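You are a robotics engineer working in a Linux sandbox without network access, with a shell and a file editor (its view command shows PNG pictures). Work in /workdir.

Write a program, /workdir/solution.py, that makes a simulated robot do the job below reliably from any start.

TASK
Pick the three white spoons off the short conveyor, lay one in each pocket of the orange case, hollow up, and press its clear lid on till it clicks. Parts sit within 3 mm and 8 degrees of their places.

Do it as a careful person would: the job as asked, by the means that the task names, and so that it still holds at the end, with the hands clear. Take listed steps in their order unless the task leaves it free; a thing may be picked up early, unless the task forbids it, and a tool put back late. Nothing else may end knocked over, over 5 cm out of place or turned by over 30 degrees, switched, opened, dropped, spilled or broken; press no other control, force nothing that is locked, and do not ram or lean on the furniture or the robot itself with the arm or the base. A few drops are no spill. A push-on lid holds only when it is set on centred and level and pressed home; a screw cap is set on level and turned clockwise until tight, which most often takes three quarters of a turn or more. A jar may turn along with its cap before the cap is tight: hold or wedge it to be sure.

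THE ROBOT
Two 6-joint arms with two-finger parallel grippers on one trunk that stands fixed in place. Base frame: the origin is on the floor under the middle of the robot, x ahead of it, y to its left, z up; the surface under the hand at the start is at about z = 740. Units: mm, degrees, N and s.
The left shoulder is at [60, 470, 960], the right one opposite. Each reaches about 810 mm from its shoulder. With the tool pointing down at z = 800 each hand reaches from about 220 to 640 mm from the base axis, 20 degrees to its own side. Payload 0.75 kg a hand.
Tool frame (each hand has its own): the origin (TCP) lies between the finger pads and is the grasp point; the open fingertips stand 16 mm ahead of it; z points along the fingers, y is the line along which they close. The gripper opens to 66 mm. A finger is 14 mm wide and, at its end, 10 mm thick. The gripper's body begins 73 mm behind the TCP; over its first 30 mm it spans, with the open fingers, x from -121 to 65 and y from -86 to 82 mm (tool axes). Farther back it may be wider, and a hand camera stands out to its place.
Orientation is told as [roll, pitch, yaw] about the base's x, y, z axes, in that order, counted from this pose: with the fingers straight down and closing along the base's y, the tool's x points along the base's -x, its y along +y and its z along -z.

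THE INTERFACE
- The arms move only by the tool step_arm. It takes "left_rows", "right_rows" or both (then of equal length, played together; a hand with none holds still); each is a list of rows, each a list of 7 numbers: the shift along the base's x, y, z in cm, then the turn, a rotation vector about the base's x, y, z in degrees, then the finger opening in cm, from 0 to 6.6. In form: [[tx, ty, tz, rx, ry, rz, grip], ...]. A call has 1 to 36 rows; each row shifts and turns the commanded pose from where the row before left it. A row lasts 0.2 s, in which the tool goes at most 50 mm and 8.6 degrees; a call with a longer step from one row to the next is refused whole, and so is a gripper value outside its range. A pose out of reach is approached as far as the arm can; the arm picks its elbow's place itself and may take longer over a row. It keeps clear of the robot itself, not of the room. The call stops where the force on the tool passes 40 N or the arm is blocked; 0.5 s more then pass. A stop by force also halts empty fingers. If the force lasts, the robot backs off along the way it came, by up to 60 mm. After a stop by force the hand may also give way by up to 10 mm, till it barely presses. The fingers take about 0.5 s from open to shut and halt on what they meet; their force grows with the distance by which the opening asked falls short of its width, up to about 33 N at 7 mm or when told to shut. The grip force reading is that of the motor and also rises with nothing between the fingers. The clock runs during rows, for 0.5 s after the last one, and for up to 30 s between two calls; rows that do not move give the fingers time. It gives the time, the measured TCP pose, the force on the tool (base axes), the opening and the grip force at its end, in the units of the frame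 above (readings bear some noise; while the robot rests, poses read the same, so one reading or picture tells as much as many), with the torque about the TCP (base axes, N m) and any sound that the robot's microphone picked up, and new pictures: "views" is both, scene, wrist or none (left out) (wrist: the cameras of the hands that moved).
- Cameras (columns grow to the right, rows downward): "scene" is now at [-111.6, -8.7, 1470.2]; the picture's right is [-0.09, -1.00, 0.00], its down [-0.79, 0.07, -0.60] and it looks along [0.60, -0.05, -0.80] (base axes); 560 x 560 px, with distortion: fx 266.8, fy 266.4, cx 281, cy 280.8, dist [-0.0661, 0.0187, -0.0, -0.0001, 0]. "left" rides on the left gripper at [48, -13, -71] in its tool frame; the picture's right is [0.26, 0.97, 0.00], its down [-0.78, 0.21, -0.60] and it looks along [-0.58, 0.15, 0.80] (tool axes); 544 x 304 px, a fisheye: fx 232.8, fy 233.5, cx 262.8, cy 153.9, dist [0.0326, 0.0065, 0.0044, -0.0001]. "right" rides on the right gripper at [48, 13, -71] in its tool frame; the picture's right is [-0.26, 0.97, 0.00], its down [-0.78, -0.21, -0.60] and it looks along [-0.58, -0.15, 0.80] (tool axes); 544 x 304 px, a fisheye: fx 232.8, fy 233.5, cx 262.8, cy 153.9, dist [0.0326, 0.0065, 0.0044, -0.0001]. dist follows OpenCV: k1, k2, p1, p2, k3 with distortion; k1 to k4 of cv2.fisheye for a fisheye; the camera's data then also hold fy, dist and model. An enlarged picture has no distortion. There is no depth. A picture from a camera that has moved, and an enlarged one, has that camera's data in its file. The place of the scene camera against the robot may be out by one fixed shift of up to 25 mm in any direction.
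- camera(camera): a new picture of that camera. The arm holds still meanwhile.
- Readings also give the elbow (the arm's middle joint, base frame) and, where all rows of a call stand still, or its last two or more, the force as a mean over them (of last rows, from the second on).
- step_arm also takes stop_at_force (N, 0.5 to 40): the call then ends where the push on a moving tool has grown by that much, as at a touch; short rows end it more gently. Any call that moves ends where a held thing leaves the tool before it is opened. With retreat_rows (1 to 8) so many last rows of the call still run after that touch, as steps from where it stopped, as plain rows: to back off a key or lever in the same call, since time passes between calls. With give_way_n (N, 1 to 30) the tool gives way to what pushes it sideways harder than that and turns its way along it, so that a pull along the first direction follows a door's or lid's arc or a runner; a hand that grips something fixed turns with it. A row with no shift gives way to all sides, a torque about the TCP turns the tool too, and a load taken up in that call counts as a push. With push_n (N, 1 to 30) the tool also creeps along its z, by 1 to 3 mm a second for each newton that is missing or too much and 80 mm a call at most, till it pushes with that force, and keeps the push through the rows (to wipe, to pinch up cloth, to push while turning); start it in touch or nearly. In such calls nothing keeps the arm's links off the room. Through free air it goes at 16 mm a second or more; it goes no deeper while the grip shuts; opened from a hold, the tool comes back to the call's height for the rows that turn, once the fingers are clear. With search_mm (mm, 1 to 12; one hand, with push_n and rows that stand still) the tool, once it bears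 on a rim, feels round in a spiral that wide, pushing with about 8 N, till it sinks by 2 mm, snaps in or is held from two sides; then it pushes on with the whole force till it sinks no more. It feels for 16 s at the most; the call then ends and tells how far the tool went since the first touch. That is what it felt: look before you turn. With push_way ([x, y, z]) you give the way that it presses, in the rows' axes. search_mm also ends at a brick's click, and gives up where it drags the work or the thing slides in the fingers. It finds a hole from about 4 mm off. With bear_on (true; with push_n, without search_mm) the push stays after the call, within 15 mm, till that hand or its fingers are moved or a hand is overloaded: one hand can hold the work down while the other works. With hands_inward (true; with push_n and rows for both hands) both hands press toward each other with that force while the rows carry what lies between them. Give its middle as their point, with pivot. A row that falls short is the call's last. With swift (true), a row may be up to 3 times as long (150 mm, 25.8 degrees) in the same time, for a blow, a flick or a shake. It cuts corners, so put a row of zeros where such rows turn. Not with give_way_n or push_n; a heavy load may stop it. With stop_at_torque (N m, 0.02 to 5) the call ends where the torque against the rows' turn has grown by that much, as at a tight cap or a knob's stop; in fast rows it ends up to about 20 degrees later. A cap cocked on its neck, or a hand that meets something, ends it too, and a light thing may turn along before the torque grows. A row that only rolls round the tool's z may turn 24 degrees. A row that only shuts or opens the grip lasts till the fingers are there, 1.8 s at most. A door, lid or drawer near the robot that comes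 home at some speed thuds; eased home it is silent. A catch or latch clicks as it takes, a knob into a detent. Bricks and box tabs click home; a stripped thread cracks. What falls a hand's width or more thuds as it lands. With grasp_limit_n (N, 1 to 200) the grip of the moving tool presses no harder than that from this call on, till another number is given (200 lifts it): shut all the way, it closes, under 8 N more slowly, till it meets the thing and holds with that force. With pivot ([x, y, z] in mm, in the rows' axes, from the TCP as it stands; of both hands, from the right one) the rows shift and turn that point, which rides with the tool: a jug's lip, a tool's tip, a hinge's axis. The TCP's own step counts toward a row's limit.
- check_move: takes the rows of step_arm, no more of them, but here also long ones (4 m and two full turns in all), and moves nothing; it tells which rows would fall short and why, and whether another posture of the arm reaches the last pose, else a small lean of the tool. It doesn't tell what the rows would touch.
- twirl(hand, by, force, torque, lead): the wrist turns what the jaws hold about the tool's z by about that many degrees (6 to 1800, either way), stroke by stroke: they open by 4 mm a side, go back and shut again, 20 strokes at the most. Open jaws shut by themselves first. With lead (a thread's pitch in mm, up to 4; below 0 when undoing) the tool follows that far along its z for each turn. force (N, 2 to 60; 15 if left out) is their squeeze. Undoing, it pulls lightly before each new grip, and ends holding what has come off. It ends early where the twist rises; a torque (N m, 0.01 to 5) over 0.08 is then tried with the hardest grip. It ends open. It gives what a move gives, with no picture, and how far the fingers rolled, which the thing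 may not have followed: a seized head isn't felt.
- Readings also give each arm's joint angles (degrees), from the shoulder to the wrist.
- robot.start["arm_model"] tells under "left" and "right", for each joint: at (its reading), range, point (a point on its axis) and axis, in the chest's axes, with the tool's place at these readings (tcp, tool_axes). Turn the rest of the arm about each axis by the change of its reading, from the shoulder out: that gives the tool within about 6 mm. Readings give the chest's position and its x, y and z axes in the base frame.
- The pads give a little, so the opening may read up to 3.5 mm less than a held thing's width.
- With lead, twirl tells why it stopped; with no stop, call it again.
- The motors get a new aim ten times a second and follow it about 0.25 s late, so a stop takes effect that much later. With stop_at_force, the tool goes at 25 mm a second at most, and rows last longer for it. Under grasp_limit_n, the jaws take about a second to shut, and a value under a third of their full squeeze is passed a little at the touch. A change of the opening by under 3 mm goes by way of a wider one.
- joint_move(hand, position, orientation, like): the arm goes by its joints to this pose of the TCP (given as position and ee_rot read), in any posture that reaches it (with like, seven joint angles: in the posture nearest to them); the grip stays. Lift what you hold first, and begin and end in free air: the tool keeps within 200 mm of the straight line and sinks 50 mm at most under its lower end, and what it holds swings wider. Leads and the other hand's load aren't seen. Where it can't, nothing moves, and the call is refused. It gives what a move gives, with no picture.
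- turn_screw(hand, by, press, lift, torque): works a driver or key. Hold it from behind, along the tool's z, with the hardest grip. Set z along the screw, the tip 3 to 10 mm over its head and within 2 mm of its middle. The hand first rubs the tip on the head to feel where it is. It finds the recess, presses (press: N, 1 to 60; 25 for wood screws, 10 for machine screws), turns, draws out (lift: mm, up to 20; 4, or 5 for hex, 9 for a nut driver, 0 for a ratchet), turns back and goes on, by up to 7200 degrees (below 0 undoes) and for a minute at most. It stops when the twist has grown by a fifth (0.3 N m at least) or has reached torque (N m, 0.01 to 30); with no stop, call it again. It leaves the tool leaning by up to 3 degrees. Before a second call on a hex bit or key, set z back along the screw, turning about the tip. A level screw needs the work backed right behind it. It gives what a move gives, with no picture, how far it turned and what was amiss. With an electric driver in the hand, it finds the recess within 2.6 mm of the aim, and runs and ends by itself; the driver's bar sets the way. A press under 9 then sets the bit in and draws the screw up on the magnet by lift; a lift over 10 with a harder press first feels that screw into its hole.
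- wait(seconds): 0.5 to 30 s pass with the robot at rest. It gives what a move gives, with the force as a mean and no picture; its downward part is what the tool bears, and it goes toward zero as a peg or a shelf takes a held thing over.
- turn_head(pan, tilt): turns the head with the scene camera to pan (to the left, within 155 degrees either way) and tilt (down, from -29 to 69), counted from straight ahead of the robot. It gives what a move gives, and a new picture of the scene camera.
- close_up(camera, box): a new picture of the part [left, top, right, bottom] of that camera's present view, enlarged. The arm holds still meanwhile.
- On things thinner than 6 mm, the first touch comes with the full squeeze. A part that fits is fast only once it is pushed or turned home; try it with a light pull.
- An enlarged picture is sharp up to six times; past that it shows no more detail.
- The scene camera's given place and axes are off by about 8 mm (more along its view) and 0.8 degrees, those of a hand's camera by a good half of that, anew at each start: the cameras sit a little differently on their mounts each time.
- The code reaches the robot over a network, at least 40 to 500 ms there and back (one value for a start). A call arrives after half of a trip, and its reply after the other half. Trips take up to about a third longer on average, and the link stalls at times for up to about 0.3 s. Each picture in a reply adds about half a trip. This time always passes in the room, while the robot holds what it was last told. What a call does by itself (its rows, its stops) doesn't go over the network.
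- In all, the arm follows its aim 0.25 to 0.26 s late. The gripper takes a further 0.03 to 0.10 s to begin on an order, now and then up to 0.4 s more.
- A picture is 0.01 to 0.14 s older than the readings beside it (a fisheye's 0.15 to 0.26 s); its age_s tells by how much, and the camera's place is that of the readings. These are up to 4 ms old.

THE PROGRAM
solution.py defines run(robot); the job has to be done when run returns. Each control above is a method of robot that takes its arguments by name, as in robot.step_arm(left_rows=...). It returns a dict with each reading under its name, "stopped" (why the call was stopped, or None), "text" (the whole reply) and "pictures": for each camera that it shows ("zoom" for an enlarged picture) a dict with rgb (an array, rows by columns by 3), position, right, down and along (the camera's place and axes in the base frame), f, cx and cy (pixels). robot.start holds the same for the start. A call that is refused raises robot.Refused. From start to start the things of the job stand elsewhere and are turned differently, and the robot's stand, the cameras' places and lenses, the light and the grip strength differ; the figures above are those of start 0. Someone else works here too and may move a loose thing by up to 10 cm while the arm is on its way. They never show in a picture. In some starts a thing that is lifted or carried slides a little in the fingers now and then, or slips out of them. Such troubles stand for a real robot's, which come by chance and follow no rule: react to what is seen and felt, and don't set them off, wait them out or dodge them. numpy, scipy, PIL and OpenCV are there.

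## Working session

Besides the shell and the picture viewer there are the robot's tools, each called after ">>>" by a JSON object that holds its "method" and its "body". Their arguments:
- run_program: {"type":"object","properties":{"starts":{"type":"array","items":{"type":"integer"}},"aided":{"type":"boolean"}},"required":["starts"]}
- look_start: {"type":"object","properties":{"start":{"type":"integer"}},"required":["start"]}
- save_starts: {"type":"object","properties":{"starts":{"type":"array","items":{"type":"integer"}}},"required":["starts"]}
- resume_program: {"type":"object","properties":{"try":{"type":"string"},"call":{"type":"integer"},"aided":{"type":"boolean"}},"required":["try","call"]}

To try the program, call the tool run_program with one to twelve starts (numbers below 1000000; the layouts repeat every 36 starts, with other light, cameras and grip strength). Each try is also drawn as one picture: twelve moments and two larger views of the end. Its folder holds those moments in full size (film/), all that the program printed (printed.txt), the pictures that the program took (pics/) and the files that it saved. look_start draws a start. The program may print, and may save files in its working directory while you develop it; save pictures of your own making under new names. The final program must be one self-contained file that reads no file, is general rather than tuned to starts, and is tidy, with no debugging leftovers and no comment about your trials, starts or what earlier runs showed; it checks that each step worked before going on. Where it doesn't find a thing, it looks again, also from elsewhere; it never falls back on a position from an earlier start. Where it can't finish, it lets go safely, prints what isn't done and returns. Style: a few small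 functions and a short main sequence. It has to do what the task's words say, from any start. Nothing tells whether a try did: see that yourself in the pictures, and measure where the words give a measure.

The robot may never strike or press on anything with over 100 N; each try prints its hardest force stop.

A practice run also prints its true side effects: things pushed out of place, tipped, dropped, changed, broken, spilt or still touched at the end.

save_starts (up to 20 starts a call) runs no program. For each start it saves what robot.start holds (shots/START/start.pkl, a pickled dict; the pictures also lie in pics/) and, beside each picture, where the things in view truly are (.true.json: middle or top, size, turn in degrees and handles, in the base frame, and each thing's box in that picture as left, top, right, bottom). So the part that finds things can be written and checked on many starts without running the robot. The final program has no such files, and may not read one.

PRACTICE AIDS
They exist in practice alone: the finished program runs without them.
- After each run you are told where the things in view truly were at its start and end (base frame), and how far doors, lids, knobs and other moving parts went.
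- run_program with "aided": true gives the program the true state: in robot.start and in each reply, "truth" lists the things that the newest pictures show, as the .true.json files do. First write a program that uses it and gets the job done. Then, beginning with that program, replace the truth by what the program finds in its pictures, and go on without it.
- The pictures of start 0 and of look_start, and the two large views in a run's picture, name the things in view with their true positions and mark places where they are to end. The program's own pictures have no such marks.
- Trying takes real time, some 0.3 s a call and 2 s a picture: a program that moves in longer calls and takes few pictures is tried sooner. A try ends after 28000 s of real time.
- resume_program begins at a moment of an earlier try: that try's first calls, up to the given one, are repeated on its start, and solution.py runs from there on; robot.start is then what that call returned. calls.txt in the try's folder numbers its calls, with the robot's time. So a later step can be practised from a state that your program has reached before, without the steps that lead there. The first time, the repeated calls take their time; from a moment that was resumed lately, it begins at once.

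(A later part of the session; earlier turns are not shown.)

```bash
cd /workdir; cat dev/geo.py dev/see.py
```

```text
"""Lay the three white spoons from the conveyor in the orange case and press its lid on.

Lengths are in mm, angles in degrees, poses are 4 x 4 matrices in the base frame. A thing's own frame has its
origin under its middle and x along its length (toward the tip, for a spoon).
"""
from collections import namedtuple
from contextlib import suppress
from itertools import islice, product

import cv2
import numpy as np
from numpy.linalg import inv, norm
from scipy.linalg import eigvalsh
from scipy.ndimage import map_coordinates, minimum_filter1d
from scipy.optimize import least_squares
from scipy.signal import fftconvolve
from scipy.spatial.transform import Rotation

TABLE, BELT, PLATFORM, TRAVEL = 740, 810, 840, 872
POCKET_FLOOR, INSERT_TOP, LID_SEAT, RAIL_LOW, RAIL_GAP = 14, 21, 15, 40, 10
SHOULDER = np.array([60, 470, 960])
JOINT_LOW = np.array([-165, -90, 30, -150, 15, -165])
JOINT_HIGH = np.array([165, 67, 165, 150, 118, 165])
BACKLASH, SOFTNESS = np.array([.2, .62, .14, 0, .04, .14]), .0205


class Setback(Exception):
    """A step did not work out."""


# ---------------------------------------------------------------- poses

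def frame(place=(0, 0, 0), turn=(0, 0, 0)):
    pose = np.eye(4)
    pose[:3, :3] = cv2.Rodrigues(np.radians(np.array(turn, float)))[0]
    pose[:3, 3] = place
    return pose


def turned(x=0, y=0, z=0):
    return frame(turn=(x, y, z))


def raised(pose, height):
    return frame((0, 0, height)) @ pose


def apply(pose, points):
    return np.asarray(points) @ pose[..., :3, :3].swapaxes(-1, -2) + pose[..., None, :3, 3]


def nudge(pose, step):
    """The pose shifted by step[:3] and turned about its own origin by step[3:], in the base's axes."""
    moved = turned(*step[3:]) @ pose
    moved[:3, 3] = pose[:3, 3] + step[:3]
    return moved


def gap(start, end):
    """The nudge that takes one pose to another."""
    turn = Rotation.from_matrix(end[:3, :3] @ start[:3, :3].T).as_rotvec(degrees=True)
    return np.r_[end[:3, 3] - start[:3, 3], turn]


def distance(one, other):
    return norm(one[:3, 3] - other[:3, 3])


def yaw_of(pose):
    return np.degrees(np.arctan2(pose[1, 0], pose[0, 0]))


def lying(pose, height):
    return frame((*pose[:2, 3], height), (0, 0, yaw_of(pose)))


def forward(joints, side):
    pan, lift, bend, roll, pitch, spin = joints
    return (frame(SHOULDER * (1, side, 1), (0, 0, -side * pan)) @ turned(y=lift)
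            @ frame((60, 0, 300), (0, bend - 90, 0)) @ frame((300, 0, 0), (-side * roll, 0, 0))
            @ turned(y=pitch) @ turned(x=-side * spin) @ frame((199.5, 0, 0), (0, 90, 0)))


def inverse(tool, side):
    """Joint angles for one tool pose or for a stack of them."""
    x, y, z = np.moveaxis(tool[..., :3, 3] - 199.5 * tool[..., :3, 2] - SHOULDER * (1, side, 1), -1, 0)
    upper, slant, span = np.hypot(60, 300), np.arctan2(60, 300), np.sqrt(x * x + y * y + z * z)
    pan = np.arctan2(y, x)
    lift = np.arccos(z / span) - np.arccos(np.clip((60 ** 2 + span ** 2) / (2 * upper * span), -1, 1))
    bend = np.arccos(np.clip((span ** 2 - upper ** 2 - 300 ** 2) / (600 * upper), -1, 1))
    sin, cos = np.sin(lift + bend), np.cos(lift + bend)
    forearm = [(sin * np.cos(pan), sin * np.sin(pan), cos), (-np.sin(pan), np.cos(pan), 0 * pan),
               (-cos * np.cos(pan), -cos * np.sin(pan), sin)]
    a, b, c = (np.einsum("i...,...ij->j...", np.array(axis), tool[..., :3, :3]) for axis in forearm)
    return np.degrees(np.stack([-side * pan, lift - slant, bend + slant, -side * np.arctan2(b[2], -c[2]),
                                np.arccos(np.clip(a[2], -1, 1)), -side * np.arctan2(a[1], -a[0])], -1))


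# ---------------------------------------------------------------- what the things look like

def warmth(rgb):
    return (rgb[..., 0] - rgb[..., 2]) / (rgb[..., 0] + 40)


def largest_patch(mask):
    _, labels = cv2.connectedComponents(np.uint8(mask))
    return labels == 1 + np.bincount(labels.ravel(), minlength=2)[1:].argmax()


def silhouette(rgb):
    """1 on all that stands before the pale, even wall."""
    grey = cv2.GaussianBlur(rgb.mean(2), (0, 0), 1.5)
    even = (np.hypot(*np.gradient(grey)) < .8) & (grey > .7 * np.percentile(grey, 70))
    wall = largest_patch(cv2.erode(np.uint8(even), np.ones((5, 5))))
    return 1 - cv2.dilate(np.float32(wall), cv2.getStructuringElement(cv2.MORPH_ELLIPSE, (13, 13)))


def box(half_length, half_width, low, high, y=0):
    return np.array(list(product((-half_length, half_length), (y - half_width, y + half_width), (low, high))))


def rounded_box(half_length, half_width, low, high, radius):
    core = box(half_length - radius, half_width - radius, low + radius, high - radius)
    ways = np.array([way for way in product((-1, 0, 1), repeat=3) if any(way)])
    return (core[:, None] + radius * ways / norm(ways, axis=1)[:, None]).reshape(-1, 3)


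def insert_face(notch, edge):
    """Top outline of one of the case's two blocks, each with three half pockets."""
    notch, mouth = [(-x, y) for x, y in notch] + notch[::-1], notch[0][1]
    corners = [(-92, edge), (-92, mouth), *((x + k, y) for k in (-60, 0, 60) for x, y in notch), (92, mouth), (92, edge)]
    return np.c_[corners, np.full(len(corners), INSERT_TOP)]


def spoon_solids():
    t = np.radians(np.arange(0, 360, 15))
    rim = np.c_[6.3 + 27.7 * np.cos(t), 17 * np.sin(t) * (1 - .1 * np.cos(t)), 8 + 0 * t]
    stub = np.array([(-14, 10.2, 8), (-34, 6.1, 8), (-34, 3.8, 0), (-14, 6.6, 1)])
    return [np.r_[rim, rim * (1, .97, .9)], np.r_[stub, stub * (1, -1, 1)]]


def fingers(width, length=47):
    tip = np.array([(7.9, 0, 17.3), (-2.1, 0, 17.3), (7.9, 1.7, 17.3), (-2.1, 1.7, 17.3)])
    root = np.array([(17.1, 4.6, -30), (-19.2, 4.6, -30), (17.1, 22.9, -30), (-19.2, 16.8, -30)])
    finger = np.r_[tip, tip + (root - tip) * length / 47.3] + (0, width / 2, 0)
    return Shape([finger, finger * (1, -1, 1)], silhouette)


# Convex solids give the silhouette, tint is high on the thing, faces are outlined by shadow inside it.
Shape = namedtuple("Shape", "solids tint faces", defaults=[()])
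SPOON = Shape(spoon_solids(), lambda rgb: np.sqrt(rgb.min(2) / 255))
UPTURNED = SPOON._replace(solids=[solid * (1, 1, -1) + (0, 0, 8) for solid in SPOON.solids])
HANDLE = Shape([rounded_box(22, 8, 12, 34, 2.8)], lambda rgb: np.clip(2 * warmth(rgb), 0, 1))
LID = Shape([box(95.5, 45.5, 0, 14)], None)
CASE = Shape([box(96.3, 46.3, 2.5, 13), box(92, 12.4, 13, 21, 29.6), box(92, 13.75, 13, 21, -28.25)],
             lambda rgb: np.clip((warmth(rgb) - .04) / .235, 0, 1),
             [insert_face([(16.2, 17.2), (13.05, 26), (8.6, 32), (3.9, 35.5)], 42),
              insert_face([(13.9, -14.5), (9.55, -25), (7.25, -35.4)], -42)])
POCKETS = np.array([frame((x, 0, POCKET_FLOOR), (0, 0, 90)) for x in (-60, 0, 60)])
SEATS = np.array([frame((0, 0, LID_SEAT), (0, 0, yaw)) for yaw in (0, 180)])


# ---------------------------------------------------------------- finding them in pictures

FAR, NEAR = (18, 12, 8, 5, 3, 3), (6, 4, 4, 3, 2)


class Picture(namedtuple("Picture", "rgb clear pose focal centre")):
    """A pinhole picture; clear is 1 where nothing stands in the way."""

    def pixels(self, points):
        seen = apply(inv(self.pose), points)
        return self.centre + self.focal * seen[:, :2] / np.maximum(seen[:, 2:], 1)

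    def point(self, pixel, height):
        way = np.insert(pixel - self.centre, 2, self.focal, -1) @ self.pose[:3, :3].T
        return self.pose[:3, 3] + way * (height - self.pose[2, 3]) / way[..., 2:]

    def outline(self, solid, pose):
        return solid[cv2.convexHull(self.pixels(apply(pose, solid)).astype(np.float32), returnPoints=False)[:, 0]]

    def mask(self, shape, pose):
        mask = np.zeros(self.clear.shape, np.float32)
        for solid in shape.solids:
            points = apply(pose, solid)
            corners = np.clip(self.pixels(points[apply(inv(self.pose), points)[:, 2] > 5]), -2e4, 2e4)
            if len(corners):
                cv2.fillConvexPoly(mask, cv2.convexHull(np.round(corners * 16).astype(np.int32)), 1, shift=4)
        return mask

    def without(self, shape, pose, margin=4):
        hidden = cv2.dilate(self.mask(shape, pose), np.ones((2 * margin + 1,) * 2))
        return self._replace(clear=self.clear * (1 - hidden))

    def overhead(self, middle, reach, cell):
        """The view turned straight down, at `cell` mm a pixel in the level of `middle`."""
        size = 2 * (np.ones(2) * reach / cell).astype(int) + 1
        top = Picture(None, None, frame(self.pose[:3, 3], (180, 0, 0)), (self.pose[2, 3] - middle[2]) / cell, 0)
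        top = top._replace(centre=size // 2 - top.pixels([middle])[0])
        source, target = (np.c_[p.focal * np.eye(3, 2), (*p.centre, 1)] @ p.pose[:3, :3].T for p in (self, top))
        layers = cv2.GaussianBlur(np.dstack([self.rgb, self.clear]), (0, 0), max(.4 * self.focal / top.focal, .3))
        layers = cv2.warpPerspective(layers, target @ inv(source), tuple(size))
        return top._replace(rgb=layers[..., :3], clear=np.float32(layers[..., 3] > .99))


def camera_pose(data):
    axes = np.array([data["right"], data["down"], data["along"]]).T
    return frame(data["position"], Rotation.from_matrix(axes).as_rotvec(degrees=True))


def white_balance(rgb):
    """Channel gains that make the room, which is mostly grey and white, neutral."""
    lit = rgb[(rgb.min(2) > 60) & (rgb.max(2) < 245)].astype(np.float32)
    return 1 / np.median(lit / lit.mean(1, keepdims=True), axis=0)


def close_up(robot, camera, middle, half, gains):
    size = np.array(robot.start["pictures"][camera]["rgb"].shape[1::-1])
    half = min(half, size.min() / 2 - 1)
    middle = np.clip(middle, half, size - half)
    data = robot.close_up(camera=camera, box=[int(v) for v in (*middle - half, *middle + half)])["pictures"]["zoom"]
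    rgb = np.float32(data["rgb"] * gains)
    return Picture(rgb, np.ones_like(rgb[..., 0]), camera_pose(data), data["f"], np.array([data["cx"], data["cy"]]))


def sample(image, pixels, order=1, outside=np.nan):
    return map_coordinates(image, [pixels[..., 1], pixels[..., 0]], order=order, cval=outside)


def edge_points(picture, polygon, pose):
    """Points along a closed polygon and their outward normals in the picture."""
    corners = picture.pixels(apply(pose, polygon))
    sides = np.roll(corners, -1, 0) - corners
    lengths = norm(sides, axis=1)
    side = np.searchsorted(np.cumsum(lengths), along := np.arange(.01, lengths.sum(), max(5, lengths.sum() / 400)))
    rest = ((np.cumsum(lengths)[side] - along) / lengths[side])[:, None]
    normals = sides[side, ::-1] * (1, -1) / lengths[side, None]
    winding = np.sign(np.sum(corners[:, 0] * sides[:, 1] - corners[:, 1] * sides[:, 0]))
    return polygon[side] * rest + np.roll(polygon, -1, 0)[side] * (1 - rest), normals * winding


def nearest_fall(image, pixels, normals, reach):
    """How far along each normal the image falls most steeply, and how steeply."""
    steps = np.arange(-reach - 1, reach + 1.01, .5)
    values = sample(image, pixels[:, None] + steps[None, :, None] * normals[:, None])
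    falls = np.nan_to_num(values[:, :-2] - values[:, 2:])
    best = 1 + np.argmax(falls[:, 1:-1] * (1 - .3 * (steps[2:-2] / reach) ** 2), 1)
    before, peak, after = (falls[np.arange(len(best)), best + k] for k in (-1, 0, 1))
    return steps[best + 1] + np.clip((after - before) / np.maximum(2 * peak - before - after, 1e-6), -1, 1) / 4, peak


def visible_edges(picture, shape, pose, images, reach):
    """The shape's edge points in plain view, their normals, the pixels that match them and the match's strength."""
    mask, found = picture.mask(shape, pose), []
    polygons = [(picture.outline(solid, pose), 0) for solid in shape.solids] + [(face, 1) for face in shape.faces]
    for polygon, inner in polygons:
        points, normals = edge_points(picture, polygon, pose)
        pixels = picture.pixels(apply(pose, points))
        keep = (sample(mask, pixels + 2 * normals, 0, -1) == inner) & (sample(picture.clear, pixels, 0, 0) > 0)
        points, normals, pixels = points[keep], normals[keep], pixels[keep]
        shifts, falls = nearest_fall(images[inner], pixels, normals, reach)
        found.append((points, normals, pixels + shifts[:, None] * normals, np.clip((falls - .006) / .02, 0, 1)))
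    return map(np.concatenate, zip(*found))


def fit(picture, shape, guess, doubt, reaches=FAR):
    """The pose near `guess` that puts the shape's edges on the picture's, and how well: the share of the edges
    that agree, among those of the direction where it is least."""
    images = [cv2.GaussianBlur(image, (0, 0), 1) for image in (shape.tint(picture.rgb), picture.rgb[..., 2] / 255)]
    pose, prior = guess, np.diag(4 / np.square(doubt))
    for reach in reaches:
        points, normals, targets, strength = visible_edges(picture, shape, pose, images, reach)
        if len(points) < 15:
            return guess, 0

        def misses(trial):
            return ((targets - picture.pixels(apply(trial, points))) * normals).sum(1)

        for narrowing in (2, 3, 4, 5):
            miss = misses(pose)
            slopes = np.array([miss - misses(nudge(pose, step)) for step in np.eye(6) / 100]) * 100
            weighted = slopes * strength / (1 + (miss * narrowing / reach) ** 2) ** 2
            pose = nudge(pose, np.linalg.solve(weighted @ slopes.T + prior, weighted @ miss + prior @ gap(pose, guess)))
    agreeing = normals.T * strength * (abs(miss) < 1.3)
    return pose, eigvalsh(agreeing @ normals, normals.T @ normals + 2 * np.eye(2))[0]


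def best_of(fits):
    return max(fits, key=lambda result: result[1], default=(None, 0))


def refit(picture, shape, guess, doubt):
    return best_of(fit(picture, shape, guess, doubt, reaches) for reaches in (FAR, NEAR))


def matches(picture, shape, middle, reach, yaws):
    """Level poses round `middle` where the shape stands out from what is around it, the best first."""
    radius = norm(np.concatenate(shape.solids), axis=1).max() + 14
    cell = radius / 32
    top = picture.overhead(middle, np.add(reach, radius), cell)
    patch = picture.overhead(middle, radius, cell)
    tint = shape.tint(top.rgb)
    layers, scores = np.float32([top.clear, top.clear * tint, top.clear * tint ** 2]), []
    for yaw in yaws:
        inside = patch.mask(shape, frame(middle, (0, 0, yaw)))
        around = cv2.dilate(inside, np.ones((7, 7))) - inside
        kernels = np.array([part[::-1, ::-1] / part.sum() for part in (inside, around)])
        share, *sums = fftconvolve(layers[:, None], kernels[None], "valid", axes=(2, 3))
        mean, square = sums / np.maximum(share, .01)
        contrast = mean[0] - mean[1]
        noise = np.maximum(square - mean ** 2, 0).sum(0) * 2 + .01
        scores.append(contrast / np.sqrt(contrast ** 2 + noise) * np.clip(share.min(0) / .6, 0, 1))
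    best, which = np.max(scores, 0), np.argmax(scores, 0)
    while best.max() > .35:
        row, column = np.unravel_index(best.argmax(), best.shape)
        yield frame(top.point(np.add((column, row), len(inside) // 2), middle[2]), (0, 0, yaws[which[row, column]]))
        cv2.circle(best, (int(column), int(row)), 14, 0, -1)


def locate(picture, shape, middle, reach, doubt, yaws, least, flips=(0,)):
    """The pose of the one such thing within reach of `middle`, or None."""
    guesses = islice(matches(picture, shape, middle, reach, yaws), 2)
    pose, score = best_of(fit(picture, shape, guess @ turned(z=flip), doubt) for guess in guesses for flip in flips)
    return pose if score > least else None
```

```bash
cd /workdir; cat dev/arm.py dev/world.py
```

```text
# ---------------------------------------------------------------- the arms

def hovering(tool, height=TRAVEL):
    lifted = tool.copy()
    lifted[..., 2, 3] = np.maximum(tool[..., 2, 3], height)
    return lifted


def overlook(tool, height=TRAVEL):
    """The tool drawn back along its fingers to the height, where its camera sees what they point at."""
    backed = tool.copy()
    backed[..., :3, 3] += tool[..., :3, 2] * np.maximum(height - tool[..., 2:3, 3], 0) / tool[..., 2:3, 2]
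    return backed


class Arm:
    """One arm. Poses are where the tool truly is: the readings corrected by the joints' offsets."""

    def __init__(self, robot, name):
        self.robot, self.name, self.side = robot, name, 1 if name == "left" else -1
        self.offsets, self.slack, self.opening, self.gains = np.zeros(6), np.zeros(6), 66, np.ones(3)
        self.load = self.grasp = self.taken_from = None
        self.read(robot.start)
        self.given_mount = self.mount = inv(self.reading) @ camera_pose(robot.start["pictures"][name])
        self.home = frame((330, 500 * self.side, 1000), (0, 180, 0))

    def read(self, reply):
        self.reply, self.width = reply, reply[self.name + "_gripper_width"]
        self.joints = np.delete(reply[self.name + "_joint angles"], 2)
        turn = Rotation.from_euler("xyz", reply[self.name + "_ee_rot"], degrees=True).as_rotvec(degrees=True)
        self.reading = frame(reply[self.name + "_position"], turn) @ turned(y=180)

    def correction(self, joints, offsets):
        return forward(joints + offsets, self.side) @ inv(forward(joints, self.side))

    @property
    def pose(self):
        return self.correction(self.joints, self.offsets) @ self.reading

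    def play(self, steps, **options):
        rows = [[*map(float, step / np.array([10, 10, 10, 1, 1, 1])), self.opening / 10] for step in steps]
        for first in range(0, len(rows), 36):
            self.read(self.robot.step_arm(**{self.name + "_rows": rows[first:first + 36]}, **options))
            if self.reply["stopped"]:
                self.slack = np.zeros(6)
                raise Setback(self.reply["stopped"])

    def follow(self, poses):
        """Go through the poses, the first being the present one, and take up the joints' backlash on the way."""
        path = inverse(np.array(poses), self.side) - self.offsets
        aim, steps = forward(path[0] + self.slack, self.side), []
        for before, joints in zip(path, path[1:]):
            self.slack = np.where(abs(joints - before) > .03, np.sign(joints - before) * BACKLASH, self.slack)
            step = gap(aim, aim := forward(joints + self.slack, self.side))
            parts = int(max(norm(step[:3]) / 32, norm(step[3:]) / 7.5)) + 1
            steps += [step / parts] * parts
        self.play(steps + [np.zeros(6)])

    def move(self, goal, stride=12):
        """A straight move."""
        start = self.pose
        way = gap(start, goal)
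        count = int(max(norm(way[:3]) / stride, norm(way[3:]) / 4)) + 1
        self.follow([nudge(start, way * part) for part in np.linspace(0, 1, count + 1)])

    def settle(self, goal, within=(.8, .8, 1, .7, .7, .6), tries=8):
        """Move to the goal and correct until the readings agree with it; ease off if something holds the hand up."""
        pushed = 0
        for _ in range(tries):
            way = gap(self.pose, goal)
            if (abs(way) < within).all():
                return
            self.move(aim := nudge(self.pose, way * np.where(abs(way) < 3, .85, 1)))
            pushed += self.pose[2, 3] - aim[2, 3]
            if pushed > 8:
                return self.move(raised(self.pose, pushed - 5))

    def swing(self, start, goal):
        """Poses that lead from one to the other by the joints, the height changing evenly."""
        start, end = inverse(start, self.side), inverse(goal, self.side)
        count = int(abs(end - start).max() / 6) + 2
        poses = np.array([forward(joints, self.side) for joints in np.linspace(start, end, count)])
        poses[:, 2, 3] = np.linspace(poses[0, 2, 3], poses[-1, 2, 3], count)
        return poses

    def travel(self, goal, height=TRAVEL, opening=None):
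        """Rise clear of everything on the table, then set the fingers and swing over to the goal."""
        if self.pose[2, 3] < height - 12:
            self.move(hovering(self.pose, height))
        self.opening = self.opening if opening is None else opening
        self.follow(self.swing(self.pose, goal))

    def park(self):
        if norm(gap(self.pose, self.home)) > 40:
            self.travel(self.home, opening=66)

    def grip(self, opening, **options):
        self.opening = opening
        self.play(np.zeros((2, 6)), **options)

    def pressing(self, start, force):
        """Where to aim, from a touch at `start`, for the soft joints to press straight down with this force."""
        joints = inverse(start, self.side)
        levers = np.array([forward(joints + step, self.side)[2, 3] - start[2, 3] for step in np.eye(6)])
        return forward(joints - SOFTNESS * force * levers, self.side)

    def look(self):
        picture = close_up(self.robot, self.name, np.array([263, 152]), 150, self.gains)
        return picture._replace(pose=self.pose @ self.mount).without(fingers(self.width, 72), self.pose, 5)

    def measure_camera(self):
        """Find the hand camera's colour cast and its place on the hand, from two like views of the fingers."""
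        mounts, doubt = [], (6, 6, 6, .6, .6, .6)
        for yaw in (-30, -45, -15, -55):
            self.travel(frame((380, 330 * self.side, 1050), (0, 0, yaw * self.side)) @ turned(y=132))
            picture, shape = self.look(), fingers(self.width)
            self.gains = self.gains * white_balance(picture.rgb)
            picture = picture._replace(clear=np.ones_like(picture.clear), pose=self.given_mount)
            seen, _ = best_of(fit(picture, shape, frame(picture.pose[:3, 2] * shift), doubt, (24, 16, 10, 6, 3, 3))
                              for shift in (-12, 0, 12))
            seen, score = fit(picture, shape._replace(tint=lambda rgb: -rgb.mean(2) / 255), seen, doubt, NEAR)
            if score > .45:
                self.mount = inv(seen) @ self.given_mount
                if any(norm(gap(self.mount, other)) < 1.5 for other in mounts):
                    return self.park()
                mounts.append(self.mount)
        raise Setback(f"the {self.name} camera does not show its fingers")


# ---------------------------------------------------------------- the workplace

LEVEL, FLAT = (8, 8, 1, .5, .5, 15), (8, 8, 4, .05, .05, 15)
LOOSE, TILTED, ROUGH = (8, 8, 4, 1.5, 1.5, 15), (8, 8, 2, 8, 8, 15), (20, 20, 20, 1, 1, 15)
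HAND = np.array([(68, 25, -60), (65, 50, -75), (30, 86, -73), (-30, 86, -73), (-75, 50, -78), (-121, 45, -88), (-121, 45, -150)])
FINGER = np.array([(x * s, y, z) for s in (-1, 1) for x, y, z in ((7, 0, 16), (7, 10, 16), (12, 15, -7), (18, 22, -30))])
HALF_TURN, FULL_TURN = range(0, 180, 10), range(0, 360, 10)


def is_white(picture, spoon):
    bowl = picture.mask(Shape(SPOON.solids[:1], None), spoon) * picture.clear > 0
    return bowl.any() and np.median(warmth(picture.rgb[bowl])) < .15


def is_hollow_up(picture, spoon):
    """Whether the dark cells between the ribs of its stub show."""
    points = list(product(np.arange(-32, -17, .5), (-1.5, 0, 1.5), [7.5]))
    light = sample(picture.rgb.min(2) * picture.clear, picture.pixels(apply(spoon, points)), outside=0).reshape(-1, 3).mean(1)
    ribs = np.minimum(np.maximum.accumulate(light), np.maximum.accumulate(light[::-1])[::-1])
    return (ribs - light).max() > .07 * light.max()


class Workplace:
    """Where the conveyor, the case, the lid and the loose white spoons were last seen, and what is done."""

    def __init__(self, robot):
        self.robot, self.arms = robot, [Arm(robot, "left"), Arm(robot, "right")]
        self.head = robot.turn_head(pan=0, tilt=50)["pictures"]["scene"]
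        self.gains, self.head_fix = white_balance(self.head["rgb"]), np.eye(4)
        self.belt = self.conveyor = self.rail = self.scorched = self.case = self.lid = None
        self.sightings, self.spoons, self.upturned, self.failures, self.filled = [], [], [], [], set()
        self.closed, self.calibrated, self.setbacks = False, False, 0

    def head_view(self, pose, solid):
        """A close-up of a solid by the head camera."""
        head = Picture(None, None, self.head_fix @ camera_pose(self.head), self.head["f"], np.array([self.head["cx"], self.head["cy"]]))
        corners = head.pixels(apply(pose, solid))
        picture = close_up(self.robot, "scene", corners.mean(0), np.ptp(corners, axis=0).max() / 2, self.gains)
        return picture._replace(pose=self.head_fix @ picture.pose)

    def overview(self):
        """The table from above, joined from two close-ups taken with the arms out of the way."""
        for arm in self.arms:
            arm.park()
        halves = [self.head_view(frame((430, y, TABLE)), box(215, 280, 0, 60)) for y in (-250, 250)]
        right, left = (half.overhead((480, 0, 780), (310, 600), 1) for half in halves)
        top = right._replace(rgb=np.where(left.clear[..., None] > 0, left.rgb, right.rgb),
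                             clear=np.maximum(left.clear, right.clear))
        self.find_belt(top)
        return top

    def find_belt(self, top):
        blue, brown = (cv2.morphologyEx(np.uint8(warmth(rgb) * top.clear > .17), cv2.MORPH_OPEN, np.ones((7, 7)))
                       for rgb in (top.rgb[..., ::-1], top.rgb))
        blue = top.point(np.argwhere(largest_patch(blue))[:, ::-1], BELT)
        if len(blue) < 15000:
            raise Setback("the conveyor is not to be seen")
        low, high = np.percentile(blue, (1, 99), axis=0)
        brown = top.point(np.argwhere(brown)[:, ::-1], BELT + 6)
        self.scorched = brown[brown[:, 0] > low[0] - 12]
        self.belt, half = frame((low + high) / 2) @ frame((0, 0, TABLE - BELT)), (high[1] - low[1]) / 2
        track = np.concatenate([box(67, 0, RAIL_LOW, BELT - TABLE, y) for y in np.linspace(-half - 25, half + 25, 40)])
        self.conveyor = Shape([track, box(67, 33, 0, BELT - TABLE + 4, half + 47)], None)
        self.rail = Shape([track * (6 / 67, 1, 1) - (61, 0, 0)], None)

    def overhang(self, pose):
        """How far the case or the lid reaches under the conveyor's near rail."""
        return apply(pose, CASE.solids[0])[:, 0].max() - apply(self.belt, self.conveyor.solids[0])[:, 0].min()

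    def relief(self, leaving_out=None):
        """A function that gives the height of the furniture and the things under any points."""
        def cells(points):
            return np.clip((points[..., :2] + (0, 800)) / 2, 0, (499, 799)).astype(np.int32)

        table, feet, wall = box(235, 600, -1, 0, -150), box(100, 300, 0, 1), box(200, 900, 0, 2000) + (385, 0, 0)
        solids = [apply(self.belt, solid) for solid in (table, feet, wall, *self.conveyor.solids)]
        solids.append(box(192, 800, 0, PLATFORM))
        for shape, pose in ((CASE, self.case), (LID, self.lid), *((SPOON, pose) for pose in self.spoons)):
            if pose is not None and pose is not leaving_out:
                solids += [apply(pose, solid) for solid in shape.solids]
        heights = np.zeros((800, 500), np.float32)
        for solid in sorted(solids, key=lambda solid: solid[:, 2].max()):
            cv2.fillConvexPoly(heights, cv2.convexHull(cells(solid)), float(solid[:, 2].max()))
        heights[tuple(cells(self.scorched).T[::-1])] = BELT + 8
        return lambda points: heights[tuple(np.moveaxis(cells(points), -1, 0)[::-1])]

    def unhidden(self, picture, thing):
        """The picture without the conveyor, if that could hide a part of the thing."""
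        return picture.without(self.conveyor, self.belt) if thing[2, 3] < BELT - 20 else picture

    def view(self, arm, thing):
        return self.unhidden(arm.look(), thing)

    def find_case(self, picture, doubt=LEVEL):
        beside = picture.without(self.conveyor, self.belt, 0)
        return locate(beside, CASE, (380, 0, TABLE), (170, 470), doubt, HALF_TURN, .28, (0, 180))

    def find_lid(self, picture):
        """The lid on its seat if it has been pressed on; else on the table, else loose on the filled case."""
        seat, beside = self.case @ SEATS[0], picture.without(self.conveyor, self.belt)
        lid, score = fit(picture, HANDLE, seat, LEVEL, NEAR)
        if not (self.closed and score > .35):
            lid = locate(beside.without(CASE, self.case), HANDLE, (380, 0, TABLE), (170, 500), LEVEL, HALF_TURN, .35)
        if lid is None and len(self.filled) == 3:
            lid = locate(beside, HANDLE, seat[:3, 3], 100, LEVEL, HALF_TURN, .4)
        return lid if lid is not None and self.failures_at(lid) < 4 else None

    def find_spoons(self, picture, middle=(450, 0, 780), reach=(280, 520)):
        """Note what looks like a white spoon, either way round or up, on the belt, the table, the case or the lid."""
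        ground = self.relief()
        for guess in islice(matches(picture.without(self.rail, self.belt, 1), SPOON, middle, reach, FULL_TURN), 20):
            pixel = picture.pixels(apply(guess, [(0, 0, 8)]))[0]
            places = [picture.point(pixel, height + 8) - (0, 0, 8) for height in (BELT, TABLE + 17, TABLE)]
            places = [frame(place, (0, 0, yaw_of(guess))) for place in places if place[2] - 5 < ground(place) < PLATFORM]
            if places and is_white(seen := self.unhidden(picture, places[0]), places[0]):
                for start in (places[0], places[0] @ frame((9, 0, 0), (0, 0, 180))):
                    sighting = *refit(seen, SPOON, start, TILTED), SPOON
                    if not is_hollow_up(seen, sighting[0]):
                        sighting = *refit(seen, UPTURNED, start, TILTED), UPTURNED
                    self.sightings.append(sighting)

    def holds_spoon(self, picture, pocket):
        """Whether the pocket shows a white spoon, hollow up, that is not seen much better askew on it than in it."""
        pose, seated = fit(picture, SPOON, pocket, LOOSE, NEAR)
        askew = max((score for other, score, _ in self.sightings if distance(other, pocket) < 31), default=0)
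        return is_white(picture, pocket) and is_hollow_up(picture, pose) and seated > askew - .35

    def choose_spoons(self, least):
        """Take the best sightings outside the filled pockets for the loose spoons, preferring those that show ribs."""
        for pose, score, shape in sorted(self.sightings, key=lambda seen: -seen[1] - .2 * (seen[2] is SPOON)):
            known = self.spoons + [self.case @ POCKETS[k] for k in self.filled]
            believed = score > (.3 if self.on_case(pose) else least) and self.failures_at(pose) < 6
            if believed and len(known) < 3 and all(distance(pose, other) > 31 for other in known):
                self.spoons.append(lying(pose, pose[2, 3]))
                if shape is UPTURNED:
                    self.upturned.append(self.spoons[-1])

    def failures_at(self, pose):
        return sum(distance(pose, other) < 12 for other in self.failures)

    def on_case(self, pose):
        return (abs((inv(self.case) @ pose)[:3, 3]) < (105, 55, 40)).all()

    def astray(self):
        return [pose for pose in self.spoons if self.on_case(pose)]

    def survey(self):
        top = self.overview()
        self.sightings, self.spoons, self.upturned, self.case, self.lid = [], [], [], self.find_case(top), None
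        if self.case is None:
            return
        self.lid = self.find_lid(top)
        if not self.closed:
            near = self.head_view(self.case, box(125, 75, 0, 30))
            if self.lid is not None:
                top, near = top.without(HANDLE, self.lid), near.without(HANDLE, self.lid)
            self.find_spoons(top.without(CASE, self.case))
            self.find_spoons(near, raised(self.case, 17)[:3, 3], 110)
            self.filled = {k for k in self.filled if self.holds_spoon(near, self.case @ POCKETS[k])}
            self.choose_spoons(.5)

    def lacks_something(self):
        return self.case is None or (self.lid is None if len(self.filled) == 3 else not self.spoons)

    def search(self):
        """Look over the table with the hand cameras for what the head camera has missed."""
        for arm in self.arms:
            for y in (330, 110):
                arm.travel(viewpoints(arm, (self.belt[0, 3] - 70, y * arm.side, 780), self.relief(), 1, 380)[0])
                picture = arm.look()
                self.case = self.find_case(picture, LOOSE) if self.case is None else self.case
                if self.case is not None:
                    self.lid = self.find_lid(picture) if self.lid is None else self.lid
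                    self.find_spoons(picture)
            arm.park()
        for least in (.5, .3):
            if not self.spoons:
                self.choose_spoons(least)


def strain(arm, tools, ground, opening=66, height=TRAVEL):
    """How awkward each tool pose and the way to it are: infinite if out of reach or too near something."""
    def clearance(side):
        points = apply(tools[room > 0], np.r_[side, side * (1, -1, 1)])
        return (points[..., 2] - ground(points)).min(-1)

    joints = inverse(np.stack([tools, hovering(tools, height), overlook(tools, height)]), arm.side) - arm.offsets
    room = np.minimum(joints - JOINT_LOW, JOINT_HIGH - joints).min((0, -1))
    cost, body, tips = np.full(room.shape, np.inf), clearance(HAND), clearance(FINGER + (0, opening / 2, 0))
    penalty = 2 * np.exp(-room[room > 0] / 4) + 3 * np.exp(-abs(body) / 10) + 4 * (tips < -2)
    cost[room > 0] = np.where((body > 7) & (tips > -6), penalty, np.inf)
    return cost


def viewpoints(arm, target, ground, count, nearest=220):
    """Tool poses, near the target and well apart, from which the hand camera looks at it."""
    angles = product(range(0, 360, 20), range(180, 105, -10), range(0, 360, 20))
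    bearings = np.array([frame(target, (0, 0, a)) @ turned(y=b) @ turned(z=c) for a, b, c in angles])
    for away in range(nearest, 800, 40):
        tools = bearings @ frame((0, .15 * away, -away)) @ inv(arm.mount)
        tools = tools[(tools[:, 2, 3] > TRAVEL) & (tools[:, 2, 2] < -.75)]
        tools = tools[strain(arm, tools, ground) < .5]
        if len(tools) > 3 * count:
            wrists, chosen = inverse(tools, arm.side)[:, 3:], [np.argmin(tools[:, 2, 2])]
            while len(chosen) < count:
                chosen.append(norm(wrists[:, None] - wrists[chosen], axis=2).min(1).argmax())
            return tools[sorted(chosen, key=lambda k: wrists[k, 2])]
    raise Setback(f"the {arm.name} camera cannot be brought to bear")


def case_views(place, arm, case):
    """Joint readings, the case as seen from each by the uncorrected arm, and how far off it was."""
    views = []
    for tool in viewpoints(arm, case[:3, 3], place.relief(), 5):
        arm.travel(tool)
        picture = arm.look()
        seen = locate(picture, CASE, case[:3, 3], 80, (20, 20, 15, 4, 4, 8), yaw_of(case) + np.arange(-10, 11, 5), .5)
        if seen is not None:
            views.append((arm, arm.joints, seen, distance(seen, picture.pose)))
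    arm.park()
    if len(views) < 3:
        raise Setback(f"the {arm.name} camera does not show the case")
    return views


def calibrate(place):
    """Find both arms' joint offsets and the head camera's true place from views of the case."""
    for arm in place.arms:
        arm.measure_camera()
    before = place.find_case(place.overview(), ROUGH)
    if before is None:
        raise Setback("the case is not to be seen")
    views = [view for arm in place.arms for view in case_views(place, arm, lying(before, TABLE))]

    def misses(unknown):
        case, offsets = frame((*unknown[:2], TABLE), (0, 0, unknown[2])), dict(zip(place.arms, unknown[3:].reshape(2, 6)))
        gaps = [gap(case, arm.correction(joints, offsets[arm]) @ seen) / (1, 1, 1, .4, .4, .4) * 210 / away
                for arm, joints, seen, away in views]
        return np.r_[np.ravel(gaps), unknown[3:] / np.tile((2, .4, .4, 3, 3, 3), 2)]

    solved = least_squares(misses, np.r_[before[:2, 3], yaw_of(before), np.zeros(12)], loss="soft_l1")
    after = place.find_case(place.overview(), ROUGH)
    if after is None or norm(gap(before, after)) > 12 or np.percentile(abs(solved.fun), 92) > 3:
        raise Setback("the views of the case do not agree")
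    for arm, offsets in zip(place.arms, solved.x[3:].reshape(2, 6)):
        arm.offsets = offsets
    place.head_fix, place.calibrated = frame((*solved.x[:2], TABLE), (0, 0, solved.x[2])) @ inv(after), True
```

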